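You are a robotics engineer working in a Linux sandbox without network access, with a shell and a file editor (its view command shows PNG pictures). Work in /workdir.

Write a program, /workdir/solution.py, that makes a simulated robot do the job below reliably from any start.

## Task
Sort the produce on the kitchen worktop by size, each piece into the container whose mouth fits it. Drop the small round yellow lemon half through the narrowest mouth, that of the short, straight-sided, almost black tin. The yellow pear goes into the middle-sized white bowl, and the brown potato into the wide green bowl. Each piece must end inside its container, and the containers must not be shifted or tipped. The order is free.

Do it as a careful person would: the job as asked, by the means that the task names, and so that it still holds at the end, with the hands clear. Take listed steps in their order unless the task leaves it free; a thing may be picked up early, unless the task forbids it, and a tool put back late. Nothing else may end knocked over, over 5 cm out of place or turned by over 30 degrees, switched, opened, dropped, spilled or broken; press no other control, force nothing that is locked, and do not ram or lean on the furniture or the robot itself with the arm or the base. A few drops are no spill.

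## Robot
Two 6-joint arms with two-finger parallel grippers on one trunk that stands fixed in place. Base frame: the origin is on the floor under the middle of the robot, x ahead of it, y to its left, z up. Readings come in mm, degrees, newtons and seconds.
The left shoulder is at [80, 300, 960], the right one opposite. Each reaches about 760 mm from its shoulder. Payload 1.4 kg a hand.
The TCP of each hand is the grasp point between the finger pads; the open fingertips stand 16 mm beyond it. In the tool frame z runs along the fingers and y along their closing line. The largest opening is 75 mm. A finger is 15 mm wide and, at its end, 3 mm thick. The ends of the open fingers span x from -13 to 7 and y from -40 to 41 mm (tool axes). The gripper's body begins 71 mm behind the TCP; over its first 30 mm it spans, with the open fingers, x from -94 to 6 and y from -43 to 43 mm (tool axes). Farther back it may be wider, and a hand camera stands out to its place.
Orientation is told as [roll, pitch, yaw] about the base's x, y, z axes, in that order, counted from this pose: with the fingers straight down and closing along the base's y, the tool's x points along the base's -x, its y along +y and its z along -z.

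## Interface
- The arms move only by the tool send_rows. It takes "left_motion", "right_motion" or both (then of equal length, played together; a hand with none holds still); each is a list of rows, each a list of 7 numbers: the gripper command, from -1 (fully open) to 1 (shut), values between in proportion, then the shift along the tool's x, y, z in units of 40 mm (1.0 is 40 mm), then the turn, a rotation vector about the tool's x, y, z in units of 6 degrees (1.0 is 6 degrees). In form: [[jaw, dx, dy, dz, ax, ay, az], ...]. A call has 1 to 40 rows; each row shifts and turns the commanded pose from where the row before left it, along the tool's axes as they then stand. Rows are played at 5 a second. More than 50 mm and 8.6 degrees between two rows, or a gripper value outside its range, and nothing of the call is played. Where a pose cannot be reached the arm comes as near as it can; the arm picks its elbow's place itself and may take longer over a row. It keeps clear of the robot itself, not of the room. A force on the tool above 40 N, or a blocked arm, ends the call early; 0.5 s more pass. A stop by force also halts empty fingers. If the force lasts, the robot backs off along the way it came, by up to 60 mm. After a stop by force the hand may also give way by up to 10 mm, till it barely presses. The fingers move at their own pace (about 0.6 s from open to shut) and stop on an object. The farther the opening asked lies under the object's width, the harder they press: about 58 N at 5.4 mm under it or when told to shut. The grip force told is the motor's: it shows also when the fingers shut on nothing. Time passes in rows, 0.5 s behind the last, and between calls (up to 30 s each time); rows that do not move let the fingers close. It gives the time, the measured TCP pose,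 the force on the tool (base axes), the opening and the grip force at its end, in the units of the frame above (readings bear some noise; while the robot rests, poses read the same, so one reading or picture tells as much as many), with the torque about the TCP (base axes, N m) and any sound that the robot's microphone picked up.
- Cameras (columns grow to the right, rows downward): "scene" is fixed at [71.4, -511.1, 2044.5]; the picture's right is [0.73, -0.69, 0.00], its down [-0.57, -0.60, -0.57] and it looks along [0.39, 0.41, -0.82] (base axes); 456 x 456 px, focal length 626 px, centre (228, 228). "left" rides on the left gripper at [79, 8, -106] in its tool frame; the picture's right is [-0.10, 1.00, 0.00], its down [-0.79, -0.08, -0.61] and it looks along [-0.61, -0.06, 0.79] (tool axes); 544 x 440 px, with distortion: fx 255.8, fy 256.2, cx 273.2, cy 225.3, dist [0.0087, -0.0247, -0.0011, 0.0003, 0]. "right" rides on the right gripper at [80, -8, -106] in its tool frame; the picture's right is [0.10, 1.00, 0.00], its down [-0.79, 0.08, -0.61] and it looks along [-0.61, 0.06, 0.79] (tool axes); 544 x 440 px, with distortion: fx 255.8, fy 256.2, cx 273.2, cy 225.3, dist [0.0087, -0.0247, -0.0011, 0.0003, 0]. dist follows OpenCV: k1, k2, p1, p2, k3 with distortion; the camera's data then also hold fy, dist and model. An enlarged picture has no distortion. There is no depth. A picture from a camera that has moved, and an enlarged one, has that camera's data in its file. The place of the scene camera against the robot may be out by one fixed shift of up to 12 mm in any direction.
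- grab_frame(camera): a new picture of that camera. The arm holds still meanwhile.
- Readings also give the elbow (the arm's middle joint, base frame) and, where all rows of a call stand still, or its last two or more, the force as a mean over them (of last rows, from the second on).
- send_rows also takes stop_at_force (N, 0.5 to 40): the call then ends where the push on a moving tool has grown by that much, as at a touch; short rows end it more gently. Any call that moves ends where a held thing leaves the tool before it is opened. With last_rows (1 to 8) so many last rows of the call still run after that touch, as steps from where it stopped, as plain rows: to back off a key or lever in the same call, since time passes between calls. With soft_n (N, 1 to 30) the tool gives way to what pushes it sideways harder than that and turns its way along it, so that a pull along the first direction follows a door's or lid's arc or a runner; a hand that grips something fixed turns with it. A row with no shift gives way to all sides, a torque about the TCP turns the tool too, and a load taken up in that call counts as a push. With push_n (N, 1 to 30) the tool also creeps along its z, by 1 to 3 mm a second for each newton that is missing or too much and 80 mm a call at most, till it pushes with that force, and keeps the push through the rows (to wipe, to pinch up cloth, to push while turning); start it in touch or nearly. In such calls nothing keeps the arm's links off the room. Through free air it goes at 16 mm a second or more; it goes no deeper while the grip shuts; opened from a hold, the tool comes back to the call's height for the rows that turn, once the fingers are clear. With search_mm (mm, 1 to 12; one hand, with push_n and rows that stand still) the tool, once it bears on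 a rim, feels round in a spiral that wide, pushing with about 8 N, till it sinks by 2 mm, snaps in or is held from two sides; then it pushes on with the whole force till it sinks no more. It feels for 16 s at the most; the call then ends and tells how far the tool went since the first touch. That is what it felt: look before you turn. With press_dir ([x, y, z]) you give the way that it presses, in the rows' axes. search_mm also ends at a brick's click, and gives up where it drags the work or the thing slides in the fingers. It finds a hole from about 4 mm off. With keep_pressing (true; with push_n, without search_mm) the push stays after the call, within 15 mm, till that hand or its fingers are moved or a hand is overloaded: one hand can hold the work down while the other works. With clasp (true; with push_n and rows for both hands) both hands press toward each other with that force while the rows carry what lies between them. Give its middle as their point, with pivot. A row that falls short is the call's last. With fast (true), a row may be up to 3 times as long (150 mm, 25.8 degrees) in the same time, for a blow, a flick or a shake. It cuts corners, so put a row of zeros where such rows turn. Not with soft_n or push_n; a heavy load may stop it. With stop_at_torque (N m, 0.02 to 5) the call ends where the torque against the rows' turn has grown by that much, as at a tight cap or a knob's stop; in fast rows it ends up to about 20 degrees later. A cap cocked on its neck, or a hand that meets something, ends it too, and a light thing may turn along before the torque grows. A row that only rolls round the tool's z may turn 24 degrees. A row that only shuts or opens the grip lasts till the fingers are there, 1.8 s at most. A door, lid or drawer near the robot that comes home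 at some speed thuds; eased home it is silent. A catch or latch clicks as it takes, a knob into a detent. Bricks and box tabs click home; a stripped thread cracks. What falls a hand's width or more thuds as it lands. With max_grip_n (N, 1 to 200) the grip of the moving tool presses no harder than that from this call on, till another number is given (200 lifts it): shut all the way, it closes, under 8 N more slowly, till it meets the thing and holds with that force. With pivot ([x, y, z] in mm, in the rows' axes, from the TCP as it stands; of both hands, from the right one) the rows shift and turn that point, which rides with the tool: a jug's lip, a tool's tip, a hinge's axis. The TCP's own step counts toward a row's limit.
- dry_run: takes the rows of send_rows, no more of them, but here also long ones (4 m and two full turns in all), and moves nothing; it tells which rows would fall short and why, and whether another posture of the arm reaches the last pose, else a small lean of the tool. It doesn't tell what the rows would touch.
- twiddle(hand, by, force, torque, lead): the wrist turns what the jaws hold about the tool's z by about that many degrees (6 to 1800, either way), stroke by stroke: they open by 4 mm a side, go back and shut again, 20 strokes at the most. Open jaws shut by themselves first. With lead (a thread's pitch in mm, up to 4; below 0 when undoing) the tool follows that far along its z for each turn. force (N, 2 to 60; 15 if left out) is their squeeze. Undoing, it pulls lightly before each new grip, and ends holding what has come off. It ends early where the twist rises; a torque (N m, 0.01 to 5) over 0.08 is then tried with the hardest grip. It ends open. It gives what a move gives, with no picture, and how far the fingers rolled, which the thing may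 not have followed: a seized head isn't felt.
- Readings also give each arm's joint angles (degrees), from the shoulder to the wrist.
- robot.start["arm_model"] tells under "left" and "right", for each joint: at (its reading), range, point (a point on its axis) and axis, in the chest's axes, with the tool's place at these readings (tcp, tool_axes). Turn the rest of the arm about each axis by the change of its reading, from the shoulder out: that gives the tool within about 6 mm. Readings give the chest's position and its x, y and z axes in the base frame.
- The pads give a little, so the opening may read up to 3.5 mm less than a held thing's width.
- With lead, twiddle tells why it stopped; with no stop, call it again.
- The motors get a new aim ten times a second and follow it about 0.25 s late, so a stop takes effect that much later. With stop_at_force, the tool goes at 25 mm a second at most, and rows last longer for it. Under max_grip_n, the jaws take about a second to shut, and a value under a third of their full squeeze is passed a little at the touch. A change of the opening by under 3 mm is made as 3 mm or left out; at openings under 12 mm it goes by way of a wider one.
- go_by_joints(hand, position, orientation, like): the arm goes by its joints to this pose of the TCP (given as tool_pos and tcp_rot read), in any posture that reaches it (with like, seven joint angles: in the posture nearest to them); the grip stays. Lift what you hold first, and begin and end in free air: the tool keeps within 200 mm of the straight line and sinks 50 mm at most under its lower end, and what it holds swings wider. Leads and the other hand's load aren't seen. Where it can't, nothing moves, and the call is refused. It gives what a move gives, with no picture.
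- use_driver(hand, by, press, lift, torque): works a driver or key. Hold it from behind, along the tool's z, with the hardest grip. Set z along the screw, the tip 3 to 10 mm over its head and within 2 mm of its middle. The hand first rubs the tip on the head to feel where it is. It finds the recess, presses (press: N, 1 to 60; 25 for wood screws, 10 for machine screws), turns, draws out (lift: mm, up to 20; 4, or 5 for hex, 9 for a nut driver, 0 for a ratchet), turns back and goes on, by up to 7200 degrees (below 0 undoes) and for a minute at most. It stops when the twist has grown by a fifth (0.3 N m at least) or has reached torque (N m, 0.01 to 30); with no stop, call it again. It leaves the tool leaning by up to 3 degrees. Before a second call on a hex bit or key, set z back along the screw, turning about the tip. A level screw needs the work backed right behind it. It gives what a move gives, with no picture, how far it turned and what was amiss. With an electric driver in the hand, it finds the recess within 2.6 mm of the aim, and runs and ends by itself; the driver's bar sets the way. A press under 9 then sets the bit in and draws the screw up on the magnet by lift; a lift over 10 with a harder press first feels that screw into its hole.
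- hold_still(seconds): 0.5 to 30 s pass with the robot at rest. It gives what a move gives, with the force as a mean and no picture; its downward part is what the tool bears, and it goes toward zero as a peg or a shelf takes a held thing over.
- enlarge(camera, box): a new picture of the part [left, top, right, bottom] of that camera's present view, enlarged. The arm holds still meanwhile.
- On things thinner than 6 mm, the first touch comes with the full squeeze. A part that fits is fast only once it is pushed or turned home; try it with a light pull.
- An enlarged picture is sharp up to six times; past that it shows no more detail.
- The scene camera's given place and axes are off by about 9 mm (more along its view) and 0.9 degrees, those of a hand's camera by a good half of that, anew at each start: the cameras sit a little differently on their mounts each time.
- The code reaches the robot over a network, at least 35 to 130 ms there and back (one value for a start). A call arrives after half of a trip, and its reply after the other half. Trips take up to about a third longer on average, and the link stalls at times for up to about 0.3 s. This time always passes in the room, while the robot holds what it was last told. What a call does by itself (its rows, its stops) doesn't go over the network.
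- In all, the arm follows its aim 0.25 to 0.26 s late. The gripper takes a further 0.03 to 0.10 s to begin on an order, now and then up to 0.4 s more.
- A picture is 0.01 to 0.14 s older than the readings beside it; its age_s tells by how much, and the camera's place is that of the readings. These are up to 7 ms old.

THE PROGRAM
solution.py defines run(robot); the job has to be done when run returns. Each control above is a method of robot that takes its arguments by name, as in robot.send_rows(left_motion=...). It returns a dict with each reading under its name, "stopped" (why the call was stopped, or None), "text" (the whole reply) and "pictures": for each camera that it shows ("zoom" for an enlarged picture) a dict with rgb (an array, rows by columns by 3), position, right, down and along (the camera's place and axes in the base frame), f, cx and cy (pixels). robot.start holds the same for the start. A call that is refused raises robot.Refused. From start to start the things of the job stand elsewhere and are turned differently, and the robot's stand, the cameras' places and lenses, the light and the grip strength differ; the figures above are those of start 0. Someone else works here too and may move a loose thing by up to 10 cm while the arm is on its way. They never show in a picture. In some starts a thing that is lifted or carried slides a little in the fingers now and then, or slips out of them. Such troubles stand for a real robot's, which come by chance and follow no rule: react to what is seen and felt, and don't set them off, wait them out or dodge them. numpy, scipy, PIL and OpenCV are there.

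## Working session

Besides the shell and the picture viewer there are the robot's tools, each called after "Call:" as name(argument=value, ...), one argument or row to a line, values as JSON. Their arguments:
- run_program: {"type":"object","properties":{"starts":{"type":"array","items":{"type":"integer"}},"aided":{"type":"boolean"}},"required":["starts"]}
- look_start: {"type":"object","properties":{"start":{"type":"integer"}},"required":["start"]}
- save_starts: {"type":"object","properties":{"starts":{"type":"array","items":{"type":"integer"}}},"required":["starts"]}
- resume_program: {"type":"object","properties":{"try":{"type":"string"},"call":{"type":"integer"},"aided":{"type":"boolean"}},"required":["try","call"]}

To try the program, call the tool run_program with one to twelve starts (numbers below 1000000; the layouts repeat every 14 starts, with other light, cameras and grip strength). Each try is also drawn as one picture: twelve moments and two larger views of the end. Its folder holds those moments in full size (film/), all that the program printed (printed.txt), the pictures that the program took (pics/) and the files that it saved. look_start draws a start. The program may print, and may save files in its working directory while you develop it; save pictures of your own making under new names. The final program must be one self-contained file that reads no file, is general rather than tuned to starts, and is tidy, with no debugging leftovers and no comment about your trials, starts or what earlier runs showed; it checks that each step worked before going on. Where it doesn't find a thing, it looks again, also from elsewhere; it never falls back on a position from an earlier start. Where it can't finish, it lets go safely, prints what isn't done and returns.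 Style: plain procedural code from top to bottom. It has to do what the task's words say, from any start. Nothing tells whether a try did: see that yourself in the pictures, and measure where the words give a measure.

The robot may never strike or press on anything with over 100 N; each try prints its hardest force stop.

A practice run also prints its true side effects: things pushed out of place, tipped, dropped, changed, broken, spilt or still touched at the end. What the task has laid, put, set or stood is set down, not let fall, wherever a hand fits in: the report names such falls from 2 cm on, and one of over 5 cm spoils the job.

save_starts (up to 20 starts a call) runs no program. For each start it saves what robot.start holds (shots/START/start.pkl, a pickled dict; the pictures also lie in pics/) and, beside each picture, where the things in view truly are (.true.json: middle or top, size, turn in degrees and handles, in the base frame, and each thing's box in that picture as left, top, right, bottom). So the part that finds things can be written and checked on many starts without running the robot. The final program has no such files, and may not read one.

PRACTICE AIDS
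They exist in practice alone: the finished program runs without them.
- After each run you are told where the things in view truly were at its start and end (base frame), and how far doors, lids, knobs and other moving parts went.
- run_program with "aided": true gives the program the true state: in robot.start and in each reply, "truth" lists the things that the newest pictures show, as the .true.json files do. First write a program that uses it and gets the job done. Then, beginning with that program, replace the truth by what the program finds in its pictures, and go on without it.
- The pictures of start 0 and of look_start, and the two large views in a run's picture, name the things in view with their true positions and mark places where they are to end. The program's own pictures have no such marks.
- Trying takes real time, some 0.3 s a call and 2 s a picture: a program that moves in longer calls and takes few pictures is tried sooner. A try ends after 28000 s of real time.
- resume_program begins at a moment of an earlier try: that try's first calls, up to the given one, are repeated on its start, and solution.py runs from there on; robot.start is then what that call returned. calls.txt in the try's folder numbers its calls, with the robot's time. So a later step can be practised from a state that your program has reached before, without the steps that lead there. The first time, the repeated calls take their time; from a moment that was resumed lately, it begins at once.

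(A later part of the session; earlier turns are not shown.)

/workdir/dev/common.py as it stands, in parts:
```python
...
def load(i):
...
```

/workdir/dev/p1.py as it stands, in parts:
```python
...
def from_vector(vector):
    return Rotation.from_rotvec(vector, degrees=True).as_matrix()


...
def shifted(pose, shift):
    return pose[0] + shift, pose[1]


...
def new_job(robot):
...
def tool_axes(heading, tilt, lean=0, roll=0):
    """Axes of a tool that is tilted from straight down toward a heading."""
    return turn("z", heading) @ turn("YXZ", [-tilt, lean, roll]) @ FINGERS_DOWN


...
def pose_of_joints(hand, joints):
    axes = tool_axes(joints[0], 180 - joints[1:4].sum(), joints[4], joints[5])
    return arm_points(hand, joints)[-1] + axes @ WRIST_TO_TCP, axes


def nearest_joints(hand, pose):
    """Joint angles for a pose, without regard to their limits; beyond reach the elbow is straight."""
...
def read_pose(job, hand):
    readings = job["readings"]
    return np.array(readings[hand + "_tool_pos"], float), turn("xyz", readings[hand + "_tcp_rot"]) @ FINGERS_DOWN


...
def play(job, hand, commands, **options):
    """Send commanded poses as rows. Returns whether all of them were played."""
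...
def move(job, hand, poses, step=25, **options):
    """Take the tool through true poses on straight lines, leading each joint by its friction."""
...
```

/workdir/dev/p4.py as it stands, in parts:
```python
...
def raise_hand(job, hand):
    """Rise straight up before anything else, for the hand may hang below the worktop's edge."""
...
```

```bash
cd /workdir && cut -c1-210 runs/011_start0/out.txt | head -120
```

```text
MOUNT left [  82.8    4.5 -106.6] 1.0
MOUNT right [  79.1   -6.5 -105.3] 0.94
   search green bowl was [0 0] 0.91 (array([725., 129., 912.]), np.float64(1.0))
   search pear was [0 0] 0.99 (array([631., -15., 916.]), np.float64(1.0))
   search lemon half was [0 0] 1.0 (array([ 634., -163.,  893.]), np.float64(1.0))
   search white bowl was [0 0] 0.98 (array([732., -38., 925.]), np.float64(1.0))
   search tin was [0 0] 0.93 (array([ 757., -158.,  892.]), np.float64(1.0))
   search potato was [0 0] 0.9 (array([610., 108., 938.]), np.float64(1.0))
LOOK 0 scene z905.5 [0.2, -1.8, 1.1, -0.2, -0.0, -0.0]  gre 0.92/0.9[18,-9,-8] pea 0.97/1.0[15,-10,-8] lem 1.00/1.0[15,-11,-8] whi 0.99/1.0[17,-10,-8] tin 0.91/1.0[18,-12,-8] pot 0.90/1.0[16,-12,-8]
  #1 t6 l n12 at [ 349.   300.3 1086.1] tilt 40 F [ 3 -1  3] w 75.0 0  
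MOUNT left [  82.8    4.5 -106.6] 1.0
  #3 t9 r n12 at [ 349.3 -302.3 1085.4] tilt 40 F [2 0 3] w 75.0 0  
MOUNT right [  79.1   -6.4 -105.2] 0.97
LOOK 1 scene z908.1 [1.2, -3.2, 3.0, -0.3, -0.1, 0.1]  gre 0.83/1.0[14,-11,-5] pea 0.94/1.0[12,-11,-5] lem 0.98/1.0[12,-12,-6] whi 0.96/1.0[14,-11,-6] tin 0.88/1.0[14,-12,-6] pot 0.96/1.0[13,-13,-5]
SURVEY True
SURVEY True
GRASP pear ('right', 26, 'tilt 56', array([-0.53, -0.26,  0.81])) 0.0s
  #6 t13 r n12 at [ 545.7  -63.2 1048.6] tilt 56 F [2 1 2] w 75.0 0  
   search white bowl was [0.56 0.66] 0.64 (array([723., -17., 918.]), np.float64(1.0))
LOOK 2 right z915.9 [0.1, -2.9, 0.8, 0.2, 1.5, 5.0]  gre 0.95/0.5[5,1,2] pea 0.93/1.0[3,1,3] lem 1.00/0.4[4,1,2] whi 0.56/0.7[4,1,2] tin 0.94/1.0[5,1,2] pot 0.89/1.0[4,-1,2]
GRASP pear ('right', 27, 'tilt 56', array([-0.52, -0.27,  0.81])) 0.0s
  #8 t15 r n3 at [ 537.8  -51.8 1053.4] tilt 56 F [ 0  0 -1] w 75.0 0  
   search white bowl was [0.54 0.64] 0.61 (array([724., -17., 919.]), np.float64(1.0))
LOOK 3 right z917.2 [-0.7, -1.3, 1.3, -0.3, 1.7, 4.9]  gre 0.95/0.6[5,3,4] pea 0.93/1.0[4,2,4] lem 1.00/0.2[4,2,3] whi 0.54/0.6[5,2,3] tin 0.90/1.0[6,2,3] pot 0.88/1.0[5,0,4]
  #10 t17 r n6 at [575.6 -30.3 998. ] tilt 56 F [-3 -2  0] w 75.0 0  
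LOOK 4 right z917.3 [-0.5, -1.2, 1.6, -0.3, 1.8, 5.0]  gre 0.88/0.3[5,2,4] pea 0.97/1.0[4,2,4] lem 1.00/0.2[4,2,4] whi 0.76/0.5[5,2,3] tin 0.99/0.5[5,2,3] pot 0.94/1.0[5,0,4]
  #12 t20 r n7 at [593.8 -21.3 969.2] tilt 56 F [-5 -2 -2] w 75.0 0  
LOOK 5 right z917.3 [-0.6, -0.9, 1.8, -0.4, 1.8, 5.1]  gre 0.02/0.2[6,2,4] pea 0.88/0.9[4,2,4] whi 0.96/0.4[5,2,3] tin 0.97/0.5[5,1,3] pot 0.87/1.0[5,0,4]
  #14 t21 r n4 at [604.2 -16.1 953.2] tilt 56 F [-6 -3  0] w 75.0 0  
  #15 t22 r n2 at [607.1 -15.9 956.1] tilt 57 F [0 0 1] w 75.0 0  
  #16 t23 r n2 at [604.5 -17.5 948.2] tilt 55 F [-5 -2  0] w 75.0 0  
  #17 t24 r n2 at [605.1 -16.5 949.2] tilt 56 F [0 0 0] w 75.0 0  
  #18 t26 r n2 at [604.7 -16.6 949.4] tilt 56 F [-1  0 -2] w 75.0 0  
LOOK 6 right z917.4 [-0.3, -0.8, 2.1, -0.4, 1.9, 5.2]  pea 0.99/0.5[4,2,4] whi 0.98/0.3[5,2,4] tin 0.99/0.4[5,2,3] pot 0.89/0.8[5,0,4]
  #20 t27 r n2 at [605.5 -16.2 952.3] tilt 56 F [ 1  1 -2] w 75.0 0  
APPROACH True
  #21 t29 r n4 at [604.8 -15.2 952.4] tilt 56 F [5 3 0] w 61.5 21  
  #22 t32 r n10 at [ 601.1  -18.2 1013.3] tilt 53 F [ 1  0 -3] w 61.5 21  
LOOK 7 right z917.2 [-0.0, -1.4, 2.4, -0.2, 2.1, 5.2]  gre 0.97/0.4[6,2,4] whi 0.69/0.7[4,2,3] tin 0.94/0.5[5,2,3] pot 0.90/1.0[6,0,3]
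HOLD True [-1.9 -1.1  5. ]
PICK_UP True
RELEASE ('fall 32 cost 38 tilt 72', array([724.2, -20.5, 989.7])) 0.3s
  #24 t35 r n11 at [ 721.4  -22.7 1013.7] tilt 69 F [-8 -3 -4] w 61.5 21  
  #25 t36 r n3 at [ 723.5  -22.4 1019.8] tilt 70 F [-4 -2 -4] w 61.5 21  
  #26 t38 r n2 at [ 723.9  -22.3 1029.5] tilt 71 F [12  5  0] w 61.5 20  
   search white bowl was [0.5  0.62] 0.85 (array([745., -21., 921.]), np.float64(1.0))
LOOK 8 right z918.7 [5.1, -1.2, -0.9, -0.4, 1.8, 4.7]  gre 0.84/0.5[1,1,5] whi 0.88/0.7[1,-1,5]
HOLD True [-2.8 -2.   6.6]
RELEASE ('fall 46 cost 54 tilt 78', array([ 738.2,  -22.1, 1004.5])) 0.2s
  #28 t40 r n3 at [ 735.4  -23.4 1013.6] tilt 75 F [-8 -4 -3] w 61.5 20  
  #29 t41 r n2 at [ 736.7  -22.4 1020.9] tilt 76 F [ 1  1 -2] w 61.5 21  
  #30 t42 r n2 at [ 736.1  -23.5 1008.8] tilt 75 F [-4 -2 -4] w 61.5 20  
  #31 t43 r n2 at [ 737.2  -22.9 1034. ] tilt 78 F [ 7  3 -1] w 61.5 20  
LOOK 9 right z918.7 [5.3, -0.9, -0.9, -0.4, 1.9, 4.8]  gre 0.94/0.3[1,0,5] whi 0.79/0.5[0,-2,5]
HOLD True [-3.9 -1.4  7.8]
RELEASE ('fall 47 cost 56 tilt 78', array([ 736. ,  -23.7, 1005. ])) 0.2s
  #33 t44 r n3 at [732.  -24.4 987.9] tilt 73 F [ 8  4 -1] w 61.5 20  
  #34 t46 r n3 at [ 734.8  -25.3 1007.1] tilt 76 F [ 0  0 -3] w 61.5 20  
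  #35 t47 r n2 at [ 734.7  -23.1 1014.8] tilt 76 F [-2  0 -3] w 61.5 20  
  #36 t48 r n2 at [ 733.4  -23.5 1007. ] tilt 76 F [7 3 0] w 61.5 21  
  #37 t49 r n2 at [ 734.   -25.5 1009.5] tilt 76 F [ 2  1 -3] w 61.5 21  
LOOK 10 right z918.7 [5.2, -1.2, -0.8, -0.4, 1.8, 4.7]  gre 0.94/0.4[1,0,6] whi 0.96/0.6[0,-2,5]
HOLD True [-3.9 -1.4  7.8]
RELEASE ('fall 47 cost 56 tilt 78', array([ 736. ,  -23.5, 1004.9])) 0.2s
  #39 t51 r n3 at [732.6 -23.7 985.8] tilt 75 F [11  5  0] w 61.5 20  
  #40 t52 r n3 at [733.3 -22.6 994.6] tilt 76 F [14  5 -1] w 61.5 21  
  #41 t53 r n2 at [734.2 -25.  994. ] tilt 76 F [ 2  1 -3] w 61.5 21  
  #42 t54 r n2 at [734.3 -25.2 994.2] tilt 76 F [ 3  1 -2] w 61.5 20  
  #43 t55 r n2 at [734.5 -25.2 994.4] tilt 76 F [ 3  1 -3] w 61.5 21  
  #44 t57 r n4 at [ 737.5  -23.9 1010.5] tilt 79 F [ 5  3 -1] w 71.5 0  
  #45 t59 r n10 at [ 711.2  -33.8 1084.1] tilt 78 F [ 0  0 -2] w 71.5 0  
  #46 t63 r n16 at [ 349.3 -299.6 1097.9] tilt 40 F [2 1 3] w 71.5 0  
LOOK 11 scene z918.4 [-4.8, -4.9, 0.3, -0.2, -0.5, 0.2]  gre 0.90/0.3[1,0,5] whi 0.94/1.0[0,-1,5] tin 0.90/0.5[1,0,4]
SHOWS_INSIDE True
CONFIRM_INSIDE True
SURVEY True
GRASP lemon half ('right', 15, 'tilt 48', array([-0.45, -0.12,  0.88])) 0.0s
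  #48 t66 r n9 at [ 546.2 -174.9 1051.5] tilt 48 F [-5  0 -3] w 74.5 0  
LOOK 12 right z918.9 [2.3, -1.6, -4.4, 0.1, 1.1, 5.3]  gre 0.91/0.9[0,-1,6] lem 0.99/1.0[-3,0,5] whi 0.70/0.8[-2,-2,5] tin 0.89/1.0[-2,0,5] pot 0.98/0.5[0,-3,5]
  #50 t68 r n7 at [ 576.9 -165.5  986.3] tilt 48 F [-1 -1  1] w 74.5 0  
LOOK 13 right z918.9 [2.0, -2.2, -4.6, -0.0, 1.3, 5.3]  gre 0.93/0.8[-1,-1,6] lem 1.00/1.0[-3,0,5] whi 0.84/0.7[-2,-2,5] tin 0.97/0.6[-2,-1,5] pot 0.93/0.3[0,-3,5]
  #52 t71 r n7 at [ 591.  -162.4  951.5] tilt 47 F [-5 -1  0] w 74.5 0  
  #53 t72 r n2 at [ 595.8 -161.2  956.7] tilt 48 F [-4 -2  0] w 74.5 0  
  #54 t73 r n2 at [ 592.2 -162.   951.7] tilt 48 F [0 0 0] w 74.5 0  
  #55 t74 r n2 at [ 592.3 -162.3  952.6] tilt 48 F [-2  0 -2] w 74.5 0  
  #56 t75 r n2 at [ 594.7 -161.7  954.9] tilt 48 F [-1  0 -2] w 74.5 0  
LOOK 14 right z918.7 [2.8, -2.0, -4.4, -0.1, 1.4, 5.3]  gre 0.88/0.8[0,-1,6] lem 1.00/1.0[-3,-1,5] whi 0.90/0.5[-2,-2,5] tin 1.00/0.4[-2,-1,5] pot 0.93/0.2[0,-3,5]
  #58 t77 r n4 at [ 602.  -159.8  936.7] tilt 48 F [-5 -2  0] w 74.5 0  
  #59 t78 r n2 at [ 604.2 -158.9  938.4] tilt 48 F [-4 -2 -1] w 74.5 0  
  #60 t79 r n2 at [ 602.5 -159.4  935.4] tilt 48 F [ 2  1 -1] w 74.5 0  
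  #61 t80 r n2 at [ 602.  -159.6  935.7] tilt 48 F [-1  0 -3] w 74.5 0  
  #62 t81 r n2 at [ 602.1 -159.9  936.5] tilt 48 F [-1  0 -1] w 74.5 0  
LOOK 15 right z918.6 [3.0, -2.2, -4.4, -0.1, 1.4, 5.3]  gre 0.86/0.7[0,-1,5] lem 1.00/1.0[-3,-1,5] whi 0.80/0.2[-2,-2,5] tin 1.00/0.4[-2,-1,5] pot 0.94/0.2[0,-3,5]
  #64 t82 r n2 at [ 604.2 -159.4  937.3] tilt 48 F [3 2 1] w 74.5 0  
APPROACH True
  #65 t84 r n4 at [ 603.1 -159.7  936.1] tilt 48 F [2 1 1] w 57.3 22  
  #66 t87 r n9 at [ 603.3 -159.4  973.6] tilt 48 F [-6 -2 -3] w 33.8 0 stopped in row 5 (right hand): the held thing left the tool; the commanded pose is now the measured one 
PICK_UP False
  #67 t88 r n4 at [ 603.4 -159.6  973.9] tilt 48 F [2 0 0] w 43.8 0  
  #68 t91 r n10 at [ 575.1 -166.2 1050.7] tilt 48 F [ 1  0 -2] w 43.8 0  
  #69 t94 r n10 at [ 350.1 -301.  1099.9] tilt 40 F [3 1 1] w 43.8 0  
LOOK 16 scene z918.7 [-5.9, -3.4, -1.2, -0.2, -0.5, 0.4]  whi 0.90/0.5[-2,-2,5] tin 0.86/1.0[-2,-1,5]
SHOWS_INSIDE False
  #71 t97 r n14 at [ 684.2 -163.1 1192. ] tilt 78 F [-8 -2 -6] w 43.8 0  
LOOK 17 right z918.7 [2.9, -2.1, -4.4, -0.1, 1.5, 5.3] 
SHOWS_INSIDE False
CONFIRM_INSIDE False
SURVEY True
GRASP potato ('left', 2, 'tilt 52', array([-0.53, -0.02,  0.85])) 0.0s
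  #73 t101 r n14 at [ 349.4 -299.8 1099.3] tilt 40 F [1 1 1] w 43.8 0  
  #74 t104 l n10 at [ 522.4  117.4 1058.1] tilt 52 F [-4  3 -2] w 75.0 0  
   search lemon half was [0 0] 0.36 (array([667., 391., 920.]), np.float64(1.0))
LOOK 18 left z918.2 [0.4, 0.2, -1.8, 0.9, 0.7, -1.0]  gre 0.84/0.8[1,-2,5] whi 0.70/0.8[-1,-2,4] tin 0.93/1.0[-1,-1,4] pot 0.96/1.0[1,-3,4]
  #76 t106 l n7 at [563.2 120.2 994.7] tilt 52 F [0 0 2] w 75.0 0  
   search lemon half was [0 0] 0.2 (array([690., 370., 918.]), np.float64(1.0))
LOOK 19 left z918.1 [0.5, -1.8, -3.1, 0.7, 0.8, -1.0]  gre 0.96/0.5[1,-1,5] whi 0.73/0.6[-1,-1,4] tin 0.98/0.8[-1,-1,4] pot 0.86/1.0[1,-2,4]
  #78 t109 l n7 at [582.4 120.  962.1] tilt 52 F [-1 -2  1] w 75.0 0  
  #79 t110 l n2 at [581.4 120.3 962. ] tilt 51 F [ 0 -2 -2] w 75.0 0  
  #80 t111 l n2 at [583.5 120.1 963.8] tilt 52 F [ 1  0 -1] w 75.0 0  
   search lemon half was [0 0] 0 None
```

```bash
cd /workdir && cut -c1-190 runs/011_start0/out.txt | sed -n '120,300p' | grep -v -e search -e LOOK; cat > dev/mo.py <<'E'
import sys,pickle,glob,types
exec(open('/workdir/dev/p1.py').read())
np.set_printoptions(suppress=True,linewidth=200,precision=2,floatmode='fixed')
def motions(run):
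    s,log=pickle.load(open(glob.glob(f'/workdir/runs/{run}/log.pkl')[0],'rb'))
    job=new_job(types.SimpleNamespace(start=s)); cmd=job['command']
    for i,(n,k,r) in enumerate(log):
        if n!='send_rows': continue
        h='left' if 'left_motion' in k else 'right'
        p,R=cmd[h]
        for row in k[h+'_motion']: p=p+R@np.array(row[1:4])*40; R=R@from_vector(np.array(row[4:])*6)
        job['readings']=r; cmd[h]=(p,R)
        yield i+1,h,(p,R),read_pose(job,h),r
        if r['stopped'] or 'out of reach' in r['text']: cmd[h]=read_pose(job,h)
if __name__=='__main__':
  for i,h,c,m,r in motions(sys.argv[1]):
    if int(sys.argv[2])<=i<=int(sys.argv[3]):
        qc,qm=nearest_joints(h,c),nearest_joints(h,m)
        print(i,'cmd',qc[:4],'meas-cmd',qm-qc,'read',r[h+'_joint angles'],'dp',m[0]-c[0])
E
python3 dev/mo.py 011_start0 1 66
```

```text
  #82 t113 l n4 at [592.4 121.5 944.6] tilt 51 F [-4  2 -1] w 75.0 0  
  #83 t114 l n2 at [595.1 120.3 947.2] tilt 52 F [ 2 -2  0] w 75.0 0  
  #84 t115 l n2 at [592.2 120.6 945. ] tilt 51 F [ 5 -3  1] w 75.0 0  
  #85 t116 l n2 at [592.7 121.1 946. ] tilt 52 F [ 3 -2 -2] w 75.0 0  
  #86 t117 l n2 at [593.8 120.6 949.4] tilt 52 F [ 3 -2  0] w 75.0 0  
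APPROACH True
  #88 t119 l n4 at [594.8 120.7 950.2] tilt 52 F [ 3 -2  0] w 65.3 23  
  #89 t122 l n10 at [ 546.1  119.9 1010. ] tilt 49 F [ 4 -1 -2] w 65.3 22  
HOLD True [ 5.9 -0.1  6.8]
PICK_UP True
RELEASE ('fall 15 cost 18 tilt 60', array([703.6, 138.6, 975.6])) 0.6s
  #91 t126 l n13 at [ 698.6  139.3 1012.4] tilt 57 F [-7  2 -3] w 65.3 22  
  #92 t127 l n2 at [ 700.8  139.1 1017.3] tilt 58 F [-9  2 -4] w 65.3 22  
  #93 t128 l n2 at [ 703.3  139.3 1029.7] tilt 60 F [ 4 -2  0] w 65.3 22  
HOLD True [ 5.  -0.6  7.5]
RELEASE ('fall 16 cost 20 tilt 60', array([702.8, 139.1, 976.8])) 0.5s
  #95 t132 l n7 at [697.1 139.6 969.4] tilt 56 F [ 7 -3  0] w 65.3 22  
  #96 t133 l n3 at [699.8 140.  981.8] tilt 58 F [ 0  0 -3] w 65.0 22  
  #97 t134 l n2 at [700.4 139.3 987.6] tilt 59 F [ 8 -2  0] w 65.0 21  
  #98 t135 l n2 at [700.5 138.9 988. ] tilt 59 F [ 6 -2 -1] w 65.0 21  
  #99 t136 l n2 at [701.4 139.3 991.2] tilt 59 F [ 4 -1 -2] w 65.0 21  
HOLD True [ 5.5 -0.1  8.4]
RELEASE ('fall 15 cost 18 tilt 60', array([702. , 138.7, 976.1])) 0.5s
  #101 t139 l n4 at [700.6 138.2 967.1] tilt 59 F [ 7 -1  0] w 64.7 23  
  #102 t140 l n2 at [700.  140.3 968.4] tilt 59 F [14 -4  0] w 64.7 23  
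  #103 t141 l n2 at [698.4 138.8 968.3] tilt 59 F [-9  2 -4] w 64.7 23  
  #104 t142 l n2 at [699.8 139.4 970.6] tilt 59 F [ 1  0 -3] w 64.7 23  
  #105 t143 l n2 at [700.5 139.4 972.3] tilt 59 F [ 2 -1 -2] w 64.7 23  
  #106 t145 l n4 at [704.6 138.5 979. ] tilt 61 F [ 3  0 -2] w 74.8 0  
  #107 t148 l n10 at [ 675.9  145.9 1050.8] tilt 60 F [-1  0 -3] w 74.8 0  
  #108 t151 l n14 at [ 347.2  300.1 1098.4] tilt 40 F [ 0  0 -2] w 74.8 0  
SHOWS_INSIDE True
CONFIRM_INSIDE True
SURVEY True
GRASP lemon half ('right', 15, 'tilt 48', array([-0.45, -0.12,  0.88])) 0.0s
  #112 t155 r n9 at [ 540.8 -175.4 1050.8] tilt 48 F [-3 -2 -2] w 74.8 0  
  #114 t157 r n7 at [ 573.3 -167.5  984.4] tilt 48 F [-1  0  2] w 74.8 0  
  #116 t159 r n6 at [ 589.6 -162.5  955.1] tilt 48 F [-4 -1 -1] w 74.8 0  
  #118 t161 r n4 at [ 600.2 -159.2  939.1] tilt 48 F [-7 -2 -1] w 74.8 0  
  #119 t162 r n2 at [ 601.  -160.8  938.2] tilt 48 F [-1  0  1] w 74.8 0  
  #120 t163 r n2 at [ 598.7 -159.5  934.9] tilt 48 F [0 0 1] w 74.8 0  
  #121 t164 r n2 at [ 599.3 -161.1  935. ] tilt 48 F [-6 -2  0] w 74.8 0  
  #122 t165 r n2 at [ 600.1 -161.1  937.8] tilt 48 F [-5 -1  0] w 74.8 0  
  #124 t166 r n2 at [ 599.6 -159.7  936.3] tilt 48 F [4 2 2] w 74.8 0  
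APPROACH True
  #125 t168 r n4 at [ 600.  -159.5  934.8] tilt 48 F [-4 -1  0] w 57.7 21  
  #126 t172 r n9 at [ 598.9 -159.8  988.7] tilt 48 F [2 1 0] w 20.8 0 stopped in row 6 (right hand): the held thing left the tool; the commanded pose is now the measured one 
PICK_UP False
  #127 t173 r n4 at [ 598.6 -159.   988.6] tilt 48 F [2 0 1] w 30.8 0  
  #128 t176 r n10 at [ 571.5 -166.  1064. ] tilt 47 F [ 0  0 -2] w 30.8 0  
  #129 t178 r n10 at [ 349.3 -299.4 1098.3] tilt 40 F [3 0 2] w 30.8 0  
SHOWS_INSIDE False
  #131 t182 r n14 at [ 683.4 -161.1 1189.6] tilt 76 F [-6 -2 -3] w 30.8 0  
SHOWS_INSIDE False
CONFIRM_INSIDE False
  #133 t186 r n14 at [ 348.8 -298.9 1099.6] tilt 40 F [2 1 2] w 30.8 0  
SURVEY True
GRASP lemon half ('right', 15, 'tilt 48', array([-0.45, -0.12,  0.88])) 0.0s
  #136 t189 r n9 at [ 534.9 -174.4 1051.1] tilt 47 F [-5 -2 -2] w 74.9 0  
  #138 t191 r n7 at [ 568.2 -167.2  984.6] tilt 48 F [0 0 2] w 74.9 0  
  #140 t194 r n6 at [ 582.3 -162.3  952.1] tilt 47 F [-2  0  1] w 74.9 0  
  #141 t195 r n2 at [ 585.3 -162.   952.5] tilt 48 F [-5 -1  0] w 74.9 0  
  #143 t196 r n4 at [ 593.5 -159.4  937.7] tilt 48 F [-4 -1  1] w 74.9 0  
  #144 t197 r n2 at [ 595.3 -159.5  936.8] tilt 48 F [-4 -1  0] w 74.9 0  
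APPROACH True
  #146 t200 r n4 at [ 595.3 -160.1  936.7] tilt 48 F [-4  0  0] w 57.1 21  
  #147 t203 r n9 at [ 591.9 -160.3 1001.3] tilt 47 F [ 0  0 -3] w 57.1 21  
HOLD True [ 8.3  0.4 18.5]
PICK_UP True
RELEASE ('fall 46 cost 55 tilt 72', array([ 716.5, -156. ,  996.4])) 0.4s
  #149 t205 r n9 at [ 670.9 -155.8 1015.6] tilt 63 F [1 0 1] w 33.5 0 stopped in row 6 (right hand): the held thing left the tool; the commanded pose is now the measured one 
  #150 t207 r n4 at [ 670.8 -155.5 1015.8] tilt 63 F [1 0 0] w 43.6 0  
  #151 t210 r n10 at [ 642.4 -161.1 1090.9] tilt 63 F [ 1  0 -2] w 43.6 0  
  #152 t213 r n12 at [ 347.9 -300.3 1096.5] tilt 40 F [3 2 4] w 43.6 0  
SHOWS_INSIDE False
  #154 t216 r n14 at [ 686.4 -162.7 1183.1] tilt 76 F [3 0 1] w 43.6 0  
SHOWS_INSIDE False
CONFIRM_INSIDE False
  #156 t220 r n14 at [ 348.  -300.  1098.5] tilt 40 F [1 2 2] w 43.6 0  
SURVEY True
GRASP lemon half ('right', 14, 'tilt 48', array([-0.46, -0.11,  0.88])) 0.0s
  #159 t224 r n11 at [ 581.  -174.6 1052.3] tilt 48 F [-5 -2 -4] w 75.0 0  
  #161 t226 r n7 at [ 614.9 -167.7  982.7] tilt 48 F [-10  -2  -2] w 75.0 0  
  #163 t228 r n6 at [ 632.2 -162.8  955.9] tilt 48 F [-8 -2 -2] w 75.0 0  
  #165 t230 r n5 at [ 640.9 -161.7  937.3] tilt 48 F [-6 -3  0] w 75.0 0  
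  #166 t231 r n2 at [ 642.6 -160.6  936.5] tilt 48 F [-6 -3 -1] w 75.0 0  
APPROACH True
  #168 t234 r n4 at [ 643.2 -160.   936. ] tilt 48 F [-4 -1 -1] w 57.2 22  
  #169 t236 r n9 at [ 620.7 -165.7 1001.7] tilt 47 F [-1 -1 -3] w 57.2 21  
HOLD True [ 8.   0.6 18.9]
PICK_UP True
RELEASE ('fall 46 cost 55 tilt 72', array([ 716.3, -156. ,  996.1])) 0.4s
  #171 t239 r n9 at [ 712.2 -156.  1011. ] tilt 71 F [-7 -1 -1] w 57.2 21  
  #172 t240 r n2 at [ 715.9 -155.4 1017.2] tilt 72 F [-12  -2  -3] w 57.2 21  
HOLD True [ 6.5  0.8 20.3]
RELEASE ('fall 47 cost 57 tilt 72', array([ 714. , -156.9,  996.6])) 0.4s
  #174 t242 r n2 at [ 710.2 -157.5  998.2] tilt 70 F [ 1  1 -2] w 57.2 21  
  #175 t243 r n2 at [ 712.8 -157.6 1012.5] tilt 71 F [ 0  0 -2] w 57.2 21  
  #176 t244 r n2 at [ 712.2 -157.7 1006.5] tilt 71 F [2 1 0] w 57.2 21  
  #177 t245 r n2 at [ 711.1 -157.8 1006.2] tilt 71 F [-1  1 -3] w 57.2 21  
  #178 t246 r n2 at [ 713.4 -157.2 1014.3] tilt 72 F [ 1  1 -2] w 57.2 21  
HOLD True [ 6.4  0.8 20.6]
RELEASE ('fall 47 cost 57 tilt 72', array([ 713.4, -157. ,  996.5])) 0.4s
  #180 t248 r n4 at [ 710.  -157.8  990.1] tilt 71 F [-3  0  0] w 57.2 21  
  #181 t249 r n2 at [ 710.5 -157.7  990. ] tilt 71 F [-7 -1 -1] w 57.2 21  
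  #182 t250 r n2 at [ 714.8 -157.4  997. ] tilt 72 F [-6 -2  0] w 57.2 21  
  #183 t251 r n2 at [ 710.  -158.3  986.2] tilt 70 F [6 1 0] w 57.2 21  
  #184 t252 r n2 at [ 711.1 -158.   988.5] tilt 71 F [ 0  0 -2] w 57.2 21  
  #185 t254 r n4 at [ 712.1 -157.7  990.8] tilt 71 F [ 2  1 -2] w 67.2 0  
  #186 t257 r n10 at [ 683.1 -163.7 1065.8] tilt 71 F [ 0  0 -3] w 67.2 0  
  #187 t260 r n14 at [ 348.9 -299.7 1096.5] tilt 40 F [2 1 2] w 67.2 0  
SHOWS_INSIDE True
CONFIRM_INSIDE True
1 cmd [  0.10 -19.77 102.86  56.36] meas-cmd [-0.10  0.21 -0.27  0.41  0.15 -0.05] read [0.0, -19.6, 0.0, 102.6, 56.8, 90.1, 0.0] dp [-0.49 -0.02 -0.18]
3 cmd [ -0.68 -19.77 102.86  56.36] meas-cmd [ 0.31  0.22 -0.10  0.24 -0.24 -0.05] read [-0.4, -19.5, 0.0, 102.8, 56.5, 90.2, 0.1] dp [-0.17  0.93 -0.88]
6 cmd [26.22 21.09 80.02 22.54] meas-cmd [-0.15 -0.34  0.21  0.38 -0.36 -0.26] read [26.1, 20.8, 0.0, 80.1, 23.0, 90.3, 0.2] dp [-1.04 -2.99  0.38]
8 cmd [28.43 18.30 82.46 21.16] meas-cmd [-0.18  0.93 -0.41  0.19  0.02 -0.38] read [28.3, 19.3, 0.0, 82.0, 21.4, 90.5, -4.2] dp [ 2.49 -0.23 -5.89]
10 cmd [28.27 30.11 79.95 11.88] meas-cmd [-0.05 -0.60  0.19  0.87  0.31 -0.32] read [28.2, 29.5, 0.0, 80.1, 12.8, 90.6, -4.2] dp [-3.41 -1.12  1.63]
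12 cmd [28.08 35.80 77.55  8.47] meas-cmd [ 0.06 -0.65  0.39  0.77  0.30 -0.48] read [28.1, 35.2, 0.0, 77.9, 9.3, 90.5, -4.3] dp [-4.13 -0.10  1.25]
14 cmd [28.03 39.22 75.64  6.94] meas-cmd [ 0.05 -0.68  0.38  0.81  0.38 -0.56] read [28.1, 38.6, 0.0, 75.9, 7.9, 90.5, -4.3] dp [-4.19  0.14  1.61]
15 cmd [28.03 39.35 75.64  6.57] meas-cmd [ 0.15 -0.76  0.30  0.34  0.13 -0.32] read [28.2, 38.6, 0.0, 75.9, 6.9, 91.0, -5.1] dp [-2.80  1.05  4.55]
16 cmd [28.03 39.44 76.45  7.75] meas-cmd [ 0.05 -0.48 -0.29 -0.07  0.04  0.31] read [28.1, 39.0, 0.0, 76.1, 7.8, 90.8, -5.0] dp [1.10 1.02 7.35]
17 cmd [28.03 38.23 76.45  7.03] meas-cmd [ 0.13  0.65 -0.06  0.01 -0.05  0.30] read [28.1, 38.9, 0.0, 76.3, 7.2, 90.9, -4.8] dp [-0.37  0.96 -6.28]
18 cmd [28.03 38.02 75.73  7.75] meas-cmd [ 0.09  0.88  0.41 -0.25  0.01  0.19] read [28.1, 38.9, 0.0, 76.1, 7.5, 90.8, -4.7] dp [ -1.15   0.33 -11.37]
20 cmd [28.03 37.76 75.73  7.04] meas-cmd [0.11 0.94 0.34 0.29 0.09 0.04] read [28.1, 38.7, 0.0, 76.0, 7.5, 90.9, -4.9] dp [ -2.45   0.27 -13.26]
21 cmd [28.03 37.76 75.73  7.04] meas-cmd [ 0.25  0.96  0.22  0.49 -0.04 -0.03] read [28.3, 38.7, 0.0, 76.0, 7.5, 91.0, -4.8] dp [ -3.15   1.27 -13.16]
22 cmd [28.13 38.51 58.46 25.78] meas-cmd [0.01 0.26 1.49 0.54 0.24 0.08] read [28.1, 38.8, 0.0, 60.0, 26.4, 90.8, -4.9] dp [ -4.80  -1.78 -15.42]
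24 cmd [23.25 62.66 28.22 14.63] meas-cmd [ 0.08 -0.14  1.35  1.94  0.10  0.19] read [23.3, 62.5, 0.0, 29.5, 16.6, 90.7, -5.1] dp [ -5.35  -1.07 -16.63]
25 cmd [23.25 61.67 27.32 13.73] meas-cmd [ 0.08  0.72  2.18  1.80 -0.14  0.26] read [23.3, 62.4, 0.0, 29.4, 15.5, 90.9, -5.0] dp [ -3.95  -1.18 -33.45]
26 cmd [23.25 61.39 27.32 13.73] meas-cmd [ 0.06  0.95  0.88  2.22 -0.26  0.25] read [23.3, 62.4, 0.0, 28.1, 16.0, 90.9, -5.0] dp [ -2.92  -1.40 -27.29]
28 cmd [22.79 65.34 26.91  7.54] meas-cmd [0.16 0.20 0.63 2.65 0.05 0.31] read [22.9, 65.6, 0.0, 27.3, 10.4, 91.0, -4.9] dp [ -4.81   0.04 -18.16]
29 cmd [22.79 64.35 26.73  6.64] meas-cmd [0.17 1.27 0.01 3.12 0.02 0.22] read [22.9, 65.6, 0.0, 26.7, 9.8, 91.1, -4.5] dp [ -3.41   0.81 -28.35]
30 cmd [22.79 63.52 27.72  6.64] meas-cmd [0.13 1.96 0.98 2.52 0.00 0.01] read [22.9, 65.4, 0.0, 28.9, 9.1, 91.2, -4.6] dp [ -2.41   0.73 -42.55]
31 cmd [22.79 63.34 26.37  6.64] meas-cmd [ 0.13  0.99  1.44  1.56  0.03 -0.04] read [22.9, 64.4, 0.0, 27.6, 8.4, 91.1, -4.6] dp [ -1.64   1.22 -30.73]
33 cmd [22.71 61.23 35.95  2.37] meas-cmd [ 0.20  2.01  0.60  2.59  0.03 -0.16] read [22.9, 63.3, 0.0, 36.4, 5.0, 91.0, -4.5] dp [ -3.91   1.31 -40.17]
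34 cmd [22.71 60.33 34.89  1.47] meas-cmd [ 0.06  2.19  0.83  2.61 -0.04 -0.25] read [22.8, 62.5, 0.0, 35.6, 4.2, 91.0, -4.6] dp [ -1.88   0.12 -44.55]
35 cmd [22.98 60.33 34.67  1.47] meas-cmd [-0.05  2.24 -0.21  3.14  0.02 -0.25] read [22.9, 62.5, 0.0, 34.7, 4.4, 91.0, -4.6] dp [ -0.92  -0.86 -38.75]
36 cmd [22.98 60.33 35.86  1.47] meas-cmd [-0.01  1.83  0.56  2.30 -0.06 -0.14] read [23.0, 62.2, 0.0, 36.4, 3.8, 91.0, -4.8] dp [ -1.51  -0.86 -36.54]
37 cmd [22.74 60.33 34.94  1.47] meas-cmd [0.03 1.73 1.15 2.64 0.04 0.10] read [22.8, 62.0, 0.0, 36.2, 4.1, 91.0, -4.7] dp [ -2.55  -0.57 -41.74]
39 cmd [23.02 60.57 41.32 -2.31] meas-cmd [-0.07  1.37 -0.37  2.60  0.10  0.05] read [23.0, 62.0, 0.0, 40.8, 0.4, 91.0, -4.5] dp [ -2.08  -1.59 -24.13]
40 cmd [23.02 59.76 40.51 -3.21] meas-cmd [-0.00  1.76  0.29  2.90  0.08  0.07] read [23.0, 61.5, 0.0, 40.9, -0.4, 91.0, -4.5] dp [ -2.63  -0.98 -35.84]
41 cmd [22.75 59.67 40.51 -3.21] meas-cmd [0.07 1.79 0.51 2.72 0.08 0.07] read [22.8, 61.5, 0.0, 40.9, -0.4, 91.0, -4.6] dp [ -2.94  -0.14 -37.49]
42 cmd [22.75 59.67 40.36 -3.21] meas-cmd [0.04 1.80 0.60 2.78 0.10 0.07] read [22.8, 61.5, 0.0, 40.9, -0.4, 91.0, -4.6] dp [ -2.98  -0.40 -38.56]
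43 cmd [22.75 59.67 40.28 -3.21] meas-cmd [0.03 1.81 0.72 2.64 0.12 0.06] read [22.8, 61.5, 0.0, 40.9, -0.5, 91.0, -4.5] dp [ -2.85  -0.43 -39.11]
44 cmd [22.75 59.67 40.28 -3.21] meas-cmd [ 0.06  1.37  0.36  0.71 -0.00  0.05] read [22.8, 60.9, 0.0, 40.8, -2.6, 91.0, -4.5] dp [ -0.05   0.77 -22.91]
45 cmd [22.89 51.28 39.19  8.16] meas-cmd [ 0.01  1.00  0.57 -0.46  0.07  0.05] read [22.9, 52.3, 0.0, 39.8, 7.7, 91.1, -4.5] dp [  2.42   1.39 -14.76]
46 cmd [  1.44 -19.33  99.69  58.14] meas-cmd [ 0.37 -0.04  0.35 -1.08 -0.38 -0.42] read [1.8, -19.4, 0.0, 100.0, 57.1, 91.7, -3.1] dp [3.15 1.17 0.42]
48 cmd [15.49 18.38 78.00 33.43] meas-cmd [-0.31 -0.77  0.84  0.20 -0.15 -0.39] read [15.2, 17.6, 0.0, 78.8, 33.7, 90.9, -3.8] dp [-3.36 -3.89  0.01]
50 cmd [15.45 26.62 83.08 21.79] meas-cmd [-0.06 -0.91  0.11  0.15 -0.47 -0.43] read [15.4, 25.7, 0.0, 83.2, 22.0, 90.8, -4.4] dp [-0.85 -1.91  7.10]
52 cmd [15.40 31.10 83.15 16.51] meas-cmd [-0.10 -0.51  0.36  0.95 -0.08 -0.37] read [15.3, 30.6, 0.0, 83.5, 17.5, 90.7, -4.4] dp [-4.20 -2.11 -0.29]
53 cmd [15.40 31.10 82.85 16.01] meas-cmd [-0.06 -0.40  0.04  0.72 -0.16 -0.44] read [15.3, 30.7, 0.0, 83.0, 16.6, 90.7, -4.7] dp [-2.26 -1.34  1.52]
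54 cmd [15.40 30.11 83.57 17.32] meas-cmd [-0.09  0.48  0.15 -0.50 -0.09 -0.41] read [15.3, 30.6, 0.0, 83.6, 16.9, 90.6, -4.7] dp [ 1.13 -0.56 -4.25]
55 cmd [15.40 30.11 82.85 17.46] meas-cmd [-0.08  0.50  0.58 -0.28 -0.24 -0.35] read [15.3, 30.6, 0.0, 83.4, 17.2, 90.6, -4.8] dp [-1.14 -1.51 -8.04]
56 cmd [15.40 30.11 82.63 16.60] meas-cmd [-0.08  0.57  0.52  0.17 -0.23 -0.27] read [15.3, 30.6, 0.0, 83.2, 16.8, 90.6, -4.9] dp [-2.29 -1.89 -9.53]
58 cmd [15.36 34.04 82.16 14.09] meas-cmd [-0.09 -0.78  1.00  0.10  0.05  0.14] read [15.3, 33.3, 0.0, 83.1, 14.3, 90.6, -4.9] dp [-3.87 -1.96  0.17]
59 cmd [15.36 34.26 81.62 14.90] meas-cmd [-0.03 -0.68  0.76 -0.46  0.02  0.17] read [15.3, 33.6, 0.0, 82.3, 14.5, 90.6, -4.9] dp [-1.27 -0.72  2.41]
60 cmd [15.36 33.05 82.97 15.00] meas-cmd [-0.04  0.48  0.01 -0.79  0.03  0.14] read [15.3, 33.6, 0.0, 82.9, 14.3, 90.6, -4.8] dp [ 2.40  0.26 -2.47]
61 cmd [15.36 33.05 82.25 15.33] meas-cmd [-0.04  0.46  0.56 -0.74  0.01  0.16] read [15.3, 33.6, 0.0, 82.7, 14.7, 90.6, -4.8] dp [ 0.03 -0.45 -6.31]
62 cmd [15.36 33.05 82.05 15.33] meas-cmd [-0.08  0.49  0.45 -0.36  0.06  0.14] read [15.3, 33.6, 0.0, 82.5, 15.0, 90.6, -4.8] dp [-0.67 -0.97 -6.90]
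64 cmd [15.36 33.05 83.01 14.04] meas-cmd [-0.05  0.55 -0.39  0.04 -0.03  0.11] read [15.3, 33.6, 0.0, 82.7, 14.0, 90.6, -4.8] dp [ 1.43 -0.33 -2.64]
65 cmd [15.36 33.05 83.01 14.04] meas-cmd [-0.10  0.48 -0.14  0.07  0.11  0.09] read [15.3, 33.6, 0.0, 82.9, 14.1, 90.6, -4.8] dp [ 0.33 -0.63 -3.84]
66 cmd [15.36 31.85 67.80 30.65] meas-cmd [-0.03  0.39  8.49 -8.67 -0.10  0.01] read [15.3, 32.3, 0.0, 76.3, 22.0, 90.6, -4.8] dp [  0.73  -0.42 -40.60]
```

```bash
cd /workdir
cat > dev/e5.py <<'E'
import sys,pickle
def run(robot):
    sys.stdout=open('out.txt','w',buffering=1); np.set_printoptions(suppress=True,linewidth=200,precision=2,floatmode='fixed')
    job=new_job(robot); h='right'; raise_hand(job,h)
    P=(np.array([600.,-200,1090]),tool_axes(10,58)); move(job,h,[P]); q0=nearest_joints(h,P); L={}
    def cmd(qs):
        play(job,h,[pose_of_joints(h,q) for q in qs]); return nearest_joints(h,read_pose(job,h))
    for j in (0,1,2,3):
        q=q0.copy(); cmd([q,q]); o=[]
        for d in [.15]*14+[-.15]*24:
            q[j]+=d; o.append((q.copy(),cmd([q])))
        L[j]=o; print(j,np.array([m[j]-c[j] for c,m in o]))
    rng=np.random.default_rng(0); F=np.array([.15,.6,.5,.5,.3,.3])
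    for mode in ('plain','slow','lead','dither','dither2','dither3','dither4'):
        E=[]; rng=np.random.default_rng(0)
        for i in range(10):
            T=shifted(P,rng.uniform(-15,15,3)); q=nearest_joints(h,T); qc=nearest_joints(h,job['command'][h]); qm=nearest_joints(h,read_pose(job,h))
            n=12 if mode=='slow' else 3; sg=np.sign(q-qm)
            qe=q+sg*F*(mode!='plain')
            qs=[qc+(qe-qc)*k/n for k in range(1,n+1)]
            if mode=='dither': qs+=[q+sg*F*a for a in (-1.6,1.4,-1.2,1,-.8,.6,-.4,0)]
            if mode=='dither2': qs+=[q+F*np.array([1,1,-1,1,-1,1])*a for a in (-2.4,2.2,-2,1.8,-1.6,1.4,-1.2,1,-.8,0)]
            if mode=='dither3': qs+=[q+F*np.array([1,1,-1,-1,-1,1])*a for a in np.repeat((-1.8,1.6,-1.4,1.2,-1,.8,0),2)]
            if mode=='dither4': qs+=[q+F*np.array([1,1,-1,-1,-1,1])*a for a in np.linspace(2.6,.6,16)*np.tile([1,-1],8)]+[q]
            m=cmd(qs+qs[-1:]); E.append(np.r_[m-q,read_pose(job,h)[0]-T[0]])
        print(mode,'mean',np.mean(E,0),'sd',np.std(E,0))
E
cat dev/p1.py dev/p2.py dev/p3.py dev/p4.py dev/e5.py > solution.py
```

```text
(no output)
```

Call:
run_program(
  starts=[0,2],
  aided=true,
)

```text
start 0: the program ran to its end; ended at 362 s after 228 calls; force stops 0; side effects: none; picture: runs/012_start0/film.png
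truly, at the start (base frame, mm): pear middle [604.0, -17.0, 963.0], turned 3.0 degrees; white pudding bowl middle [725.0, -21.0, 947.0], turned 3.0 degrees; potato middle [597.0, 123.0, 940.0], turned 3.0 degrees; green cereal bowl middle [706.0, 138.0, 944.0], turned 3.0 degrees; lemon half middle [612.0, -157.0, 930.0], turned 3.0 degrees; pork pie tin middle [731.0, -151.0, 944.0], turned 3.0 degrees; desert magnet middle [447.0, 213.0, 709.0], turned -87.0 degrees; harbour magnet middle [476.0, -345.0, 699.0], turned -87.0 degrees; forest magnet middle [472.0, -266.0, 645.0], turned -87.0 degrees; vineyard magnet middle [440.0, 342.0, 636.0], turned -87.0 degrees; zoo magnet middle [476.0, -344.0, 623.0], turned -87.0 degrees; castle magnet middle [481.0, -433.0, 655.0], turned -87.0 degrees; highlands magnet middle [485.0, -511.0, 708.0], turned -87.0 degrees; small glass board middle [618.0, 484.0, 911.0], turned 3.0 degrees; safari magnet middle [450.0, 151.0, 614.0], turned -87.0 degrees; glacier magnet middle [457.0, 27.0, 739.0], turned -87.0 degrees
truly, at the end (base frame, mm): pear middle [604.0, -17.0, 963.0], turned 3.0 degrees; white pudding bowl middle [725.0, -21.0, 947.0], turned 3.0 degrees; potato middle [597.0, 123.0, 940.0], turned 3.0 degrees; green cereal bowl middle [706.0, 138.0, 944.0], turned 3.0 degrees; lemon half middle [612.0, -157.0, 930.0], turned 3.0 degrees; pork pie tin middle [731.0, -151.0, 944.0], turned 3.0 degrees; desert magnet middle [447.0, 213.0, 709.0], turned -87.0 degrees; large glass board middle [644.0, -5.0, 911.0], turned 3.0 degrees; vineyard magnet middle [440.0, 342.0, 636.0], turned -87.0 degrees; small glass board middle [618.0, 484.0, 911.0], turned 3.0 degrees; safari magnet middle [450.0, 151.0, 614.0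], turned -87.0 degrees; glacier magnet middle [457.0, 27.0, 739.0], turned -87.0 degrees; river magnet middle [438.0, 380.0, 541.0], turned -87.0 degrees; reef magnet middle [456.0, 37.0, 644.0], turned -87.0 degrees; kitchen roll middle [936.0, -30.0, 1024.0], turned 3.0 degrees; bag holder middle [991.0, -147.0, 1089.0], turned 3.0 degrees

start 2: the program ran to its end; ended at 352 s after 228 calls; force stops 0; side effects: none; picture: runs/012_start2/film.png
truly, at the start (base frame, mm): pear middle [604.0, 36.0, 969.0], turned 3.0 degrees; white pudding bowl middle [724.0, 31.0, 953.0], turned 3.0 degrees; potato middle [597.0, 175.0, 946.0], turned 3.0 degrees; green cereal bowl middle [706.0, 191.0, 951.0], turned 3.0 degrees; lemon half middle [611.0, -104.0, 936.0], turned 3.0 degrees; pork pie tin middle [730.0, -98.0, 950.0], turned 3.0 degrees; desert magnet middle [448.0, 266.0, 715.0], turned -87.0 degrees; harbour magnet middle [475.0, -291.0, 705.0], turned -87.0 degrees; highlands magnet middle [483.0, -458.0, 714.0], turned -87.0 degrees; castle magnet middle [479.0, -380.0, 661.0], turned -87.0 degrees; forest magnet middle [471.0, -213.0, 651.0], turned -87.0 degrees; glacier magnet middle [457.0, 81.0, 745.0], turned -87.0 degrees; zoo magnet middle [475.0, -291.0, 629.0], turned -87.0 degrees; vineyard magnet middle [441.0, 395.0, 642.0], turned -87.0 degrees; lakes magnet middle [487.0, -539.0, 745.0], turned -87.0 degrees; safari magnet middle [451.0, 204.0, 620.0], turned -87.0 degrees
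truly, at the end (base frame, mm): pear middle [604.0, 36.0, 969.0], turned 3.0 degrees; white pudding bowl middle [724.0, 31.0, 953.0], turned 3.0 degrees; potato middle [597.0, 175.0, 946.0], turned 3.0 degrees; green cereal bowl middle [706.0, 191.0, 951.0], turned 3.0 degrees; lemon half middle [611.0, -104.0, 936.0], turned 3.0 degrees; pork pie tin middle [730.0, -98.0, 950.0], turned 3.0 degrees; desert magnet middle [448.0, 266.0, 715.0], turned -87.0 degrees; glacier magnet middle [457.0, 81.0, 745.0], turned -87.0 degrees; vineyard magnet middle [441.0, 395.0, 642.0], turned -87.0 degrees; safari magnet middle [451.0, 204.0, 620.0], turned -87.0 degrees; large glass board middle [643.0, 47.0, 917.0], turned 3.0 degrees; reef magnet middle [456.0, 90.0, 650.0], turned -87.0 degrees; small glass board middle [619.0, 537.0, 917.0], turned 3.0 degrees; river magnet middle [439.0, 434.0, 547.0], turned -87.0 degrees; grey envelope middle [927.0, -303.0, 916.0], its own corners [[910.0, -425.0, 916.0], [1014.0, -390.0, 915.0], [943.0, -181.0, 915.0], [839.0, -217.0, 916.0]], 100% lying open; cove magnet middle [450.0, 215.0, 524.0], turned -87.0 degrees
```

```bash
cd /workdir && cat runs/012*/out.txt
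```

```text
0 [-0.16 -0.18 -0.22 -0.16 -0.30 -0.30 -0.30 -0.24 -0.23 -0.29 -0.24 -0.29 -0.29 -0.24 -0.19 -0.20 -0.08  0.09  0.10  0.16  0.16  0.20  0.14  0.18  0.12  0.15  0.23  0.12  0.13  0.11  0.11  0.10  0.29
  0.19  0.18  0.11  0.16  0.32]
1 [-0.21 -0.27 -0.46 -0.61 -0.53 -0.67 -0.85 -0.52 -0.55 -0.71 -0.88 -0.83 -0.91 -0.36 -0.26 -0.11  0.06  0.20  0.20  0.43  0.53  0.71  0.90  0.99  0.96  0.65  0.79  0.93  1.04  0.80  0.94  1.09  1.13
  0.68  0.84  0.96  0.99  1.13]
2 [-0.03 -0.18 -0.21  0.27  0.23  0.07 -0.28 -0.28  0.14  0.34  0.29  0.09 -0.12 -0.15 -0.17 -0.00 -0.09  0.14  0.01  0.13 -0.24 -0.24  0.00  0.19 -0.18 -0.18 -0.10  0.02  0.10 -0.42 -0.32 -0.12 -0.10
 -0.08 -0.17 -0.40 -0.33 -0.18]
3 [-0.19 -0.26 -0.37 -0.26 -0.43 -0.58  0.11 -0.02 -0.17 -0.33  0.43  0.23  0.09 -0.22 -0.09  0.27  0.42  0.48  0.32  0.53  0.71  0.10  0.29  0.43  0.48 -0.03  0.09  0.21  0.36 -0.34  0.10  0.25  0.43
 -0.26 -0.11  0.06 -0.27 -0.11]
plain mean [ 0.09  0.04  0.35 -0.16 -0.16 -0.02 -0.16  0.40 -2.39] sd [0.21 0.61 0.43 0.46 0.33 0.27 2.10 1.28 4.85]
slow mean [ 0.10  0.08  0.25 -0.15 -0.22 -0.04  0.04  0.40 -2.13] sd [0.10 0.20 0.36 0.34 0.15 0.14 0.44 0.72 1.36]
lead mean [ 0.11  0.34 -0.36  0.39 -0.29 -0.10  0.27  0.36 -1.63] sd [0.10 0.19 0.37 0.30 0.18 0.13 0.52 0.66 1.85]
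dither mean [ 0.08  0.22 -0.14  0.16 -0.22 -0.14  0.25  0.31 -1.47] sd [0.10 0.20 0.24 0.22 0.12 0.11 0.56 0.69 1.77]
dither2 mean [-0.01  0.09  0.08  0.15 -0.03 -0.06 -0.35 -0.18 -1.93] sd [0.06 0.09 0.27 0.19 0.07 0.06 0.40 0.63 1.17]
dither3 mean [-0.00  0.06  0.28 -0.16 -0.12 -0.01  0.11 -0.37 -2.16] sd [0.05 0.11 0.22 0.26 0.10 0.05 0.52 0.61 1.10]
dither4 mean [-0.02  0.08  0.43 -0.17  0.03  0.01 -0.14 -0.13 -3.41] sd [0.07 0.07 0.13 0.20 0.10 0.09 0.39 0.59 0.93]
0 [-0.20 -0.23 -0.19 -0.22 -0.20 -0.27 -0.23 -0.30 -0.19 -0.30 -0.36 -0.31 -0.27 -0.28 -0.19 -0.17 -0.03  0.03  0.12  0.11  0.18  0.14  0.15  0.15  0.08  0.14  0.07  0.11  0.21  0.28  0.31  0.27  0.13
  0.08  0.20  0.26  0.23  0.23]
1 [ 0.03 -0.09 -0.32 -0.46 -0.35 -0.39 -0.53 -0.52 -0.55 -0.75 -0.65 -0.68 -0.83 -0.74 -0.50 -0.35 -0.30 -0.15 -0.03  0.11  0.26  0.43  0.52  0.72  0.71  0.95  0.98  0.69  0.85  0.99  0.91  1.05  1.19
  0.88  1.02  1.00  1.05  1.06]
2 [-0.15 -0.35 -0.26 -0.56 -0.51 -0.14 -0.33 -0.32 -0.08 -0.28 -0.40 -0.06 -0.35 -0.47 -0.29 -0.14 -0.08  0.10  0.08  0.09 -0.10  0.14  0.05 -0.17 -0.02  0.06  0.19  0.34  0.21  0.16 -0.24 -0.31 -0.19
 -0.09  0.12  0.04 -0.10  0.03]
3 [ 0.04 -0.14 -0.24  0.16  0.06 -0.30  0.09 -0.08  0.16  0.06 -0.11  0.12 -0.24 -0.34  0.02  0.19  0.17  0.29  0.44  0.69  0.86  0.26  0.39  0.51  0.72  0.33  0.43  0.61  0.73  0.74  0.53  0.67  0.82
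  0.32  0.48  0.61  0.76  0.36]
plain mean [ 0.16  0.16  0.14  0.17 -0.21 -0.07 -0.56  0.95 -3.02] sd [0.19 0.62 0.53 0.47 0.32 0.24 2.14 1.22 4.95]
slow mean [ 0.13  0.23 -0.29  0.25 -0.13 -0.05  0.17  0.92 -0.75] sd [0.11 0.27 0.40 0.34 0.21 0.19 0.78 0.54 2.46]
lead mean [ 0.04  0.30 -0.28  0.29 -0.05 -0.05  0.32  0.39 -1.61] sd [0.10 0.23 0.40 0.31 0.17 0.12 0.54 0.50 1.22]
dither mean [ 0.06  0.36 -0.20  0.27 -0.05 -0.09  0.34  0.56 -2.71] sd [0.10 0.18 0.22 0.16 0.16 0.10 0.62 0.72 1.66]
dither2 mean [-0.01  0.15  0.02  0.24  0.03 -0.02 -0.43 -0.02 -2.28] sd [0.03 0.09 0.26 0.22 0.11 0.07 0.45 0.31 1.41]
dither3 mean [ 0.02  0.16  0.05  0.04 -0.05 -0.06  0.12  0.10 -1.97] sd [0.06 0.12 0.22 0.25 0.12 0.10 0.57 0.67 1.02]
dither4 mean [ 0.01  0.18  0.20  0.12  0.03 -0.15 -0.38  0.21 -3.53] sd [0.06 0.09 0.17 0.15 0.10 0.07 0.43 0.65 0.97]
```

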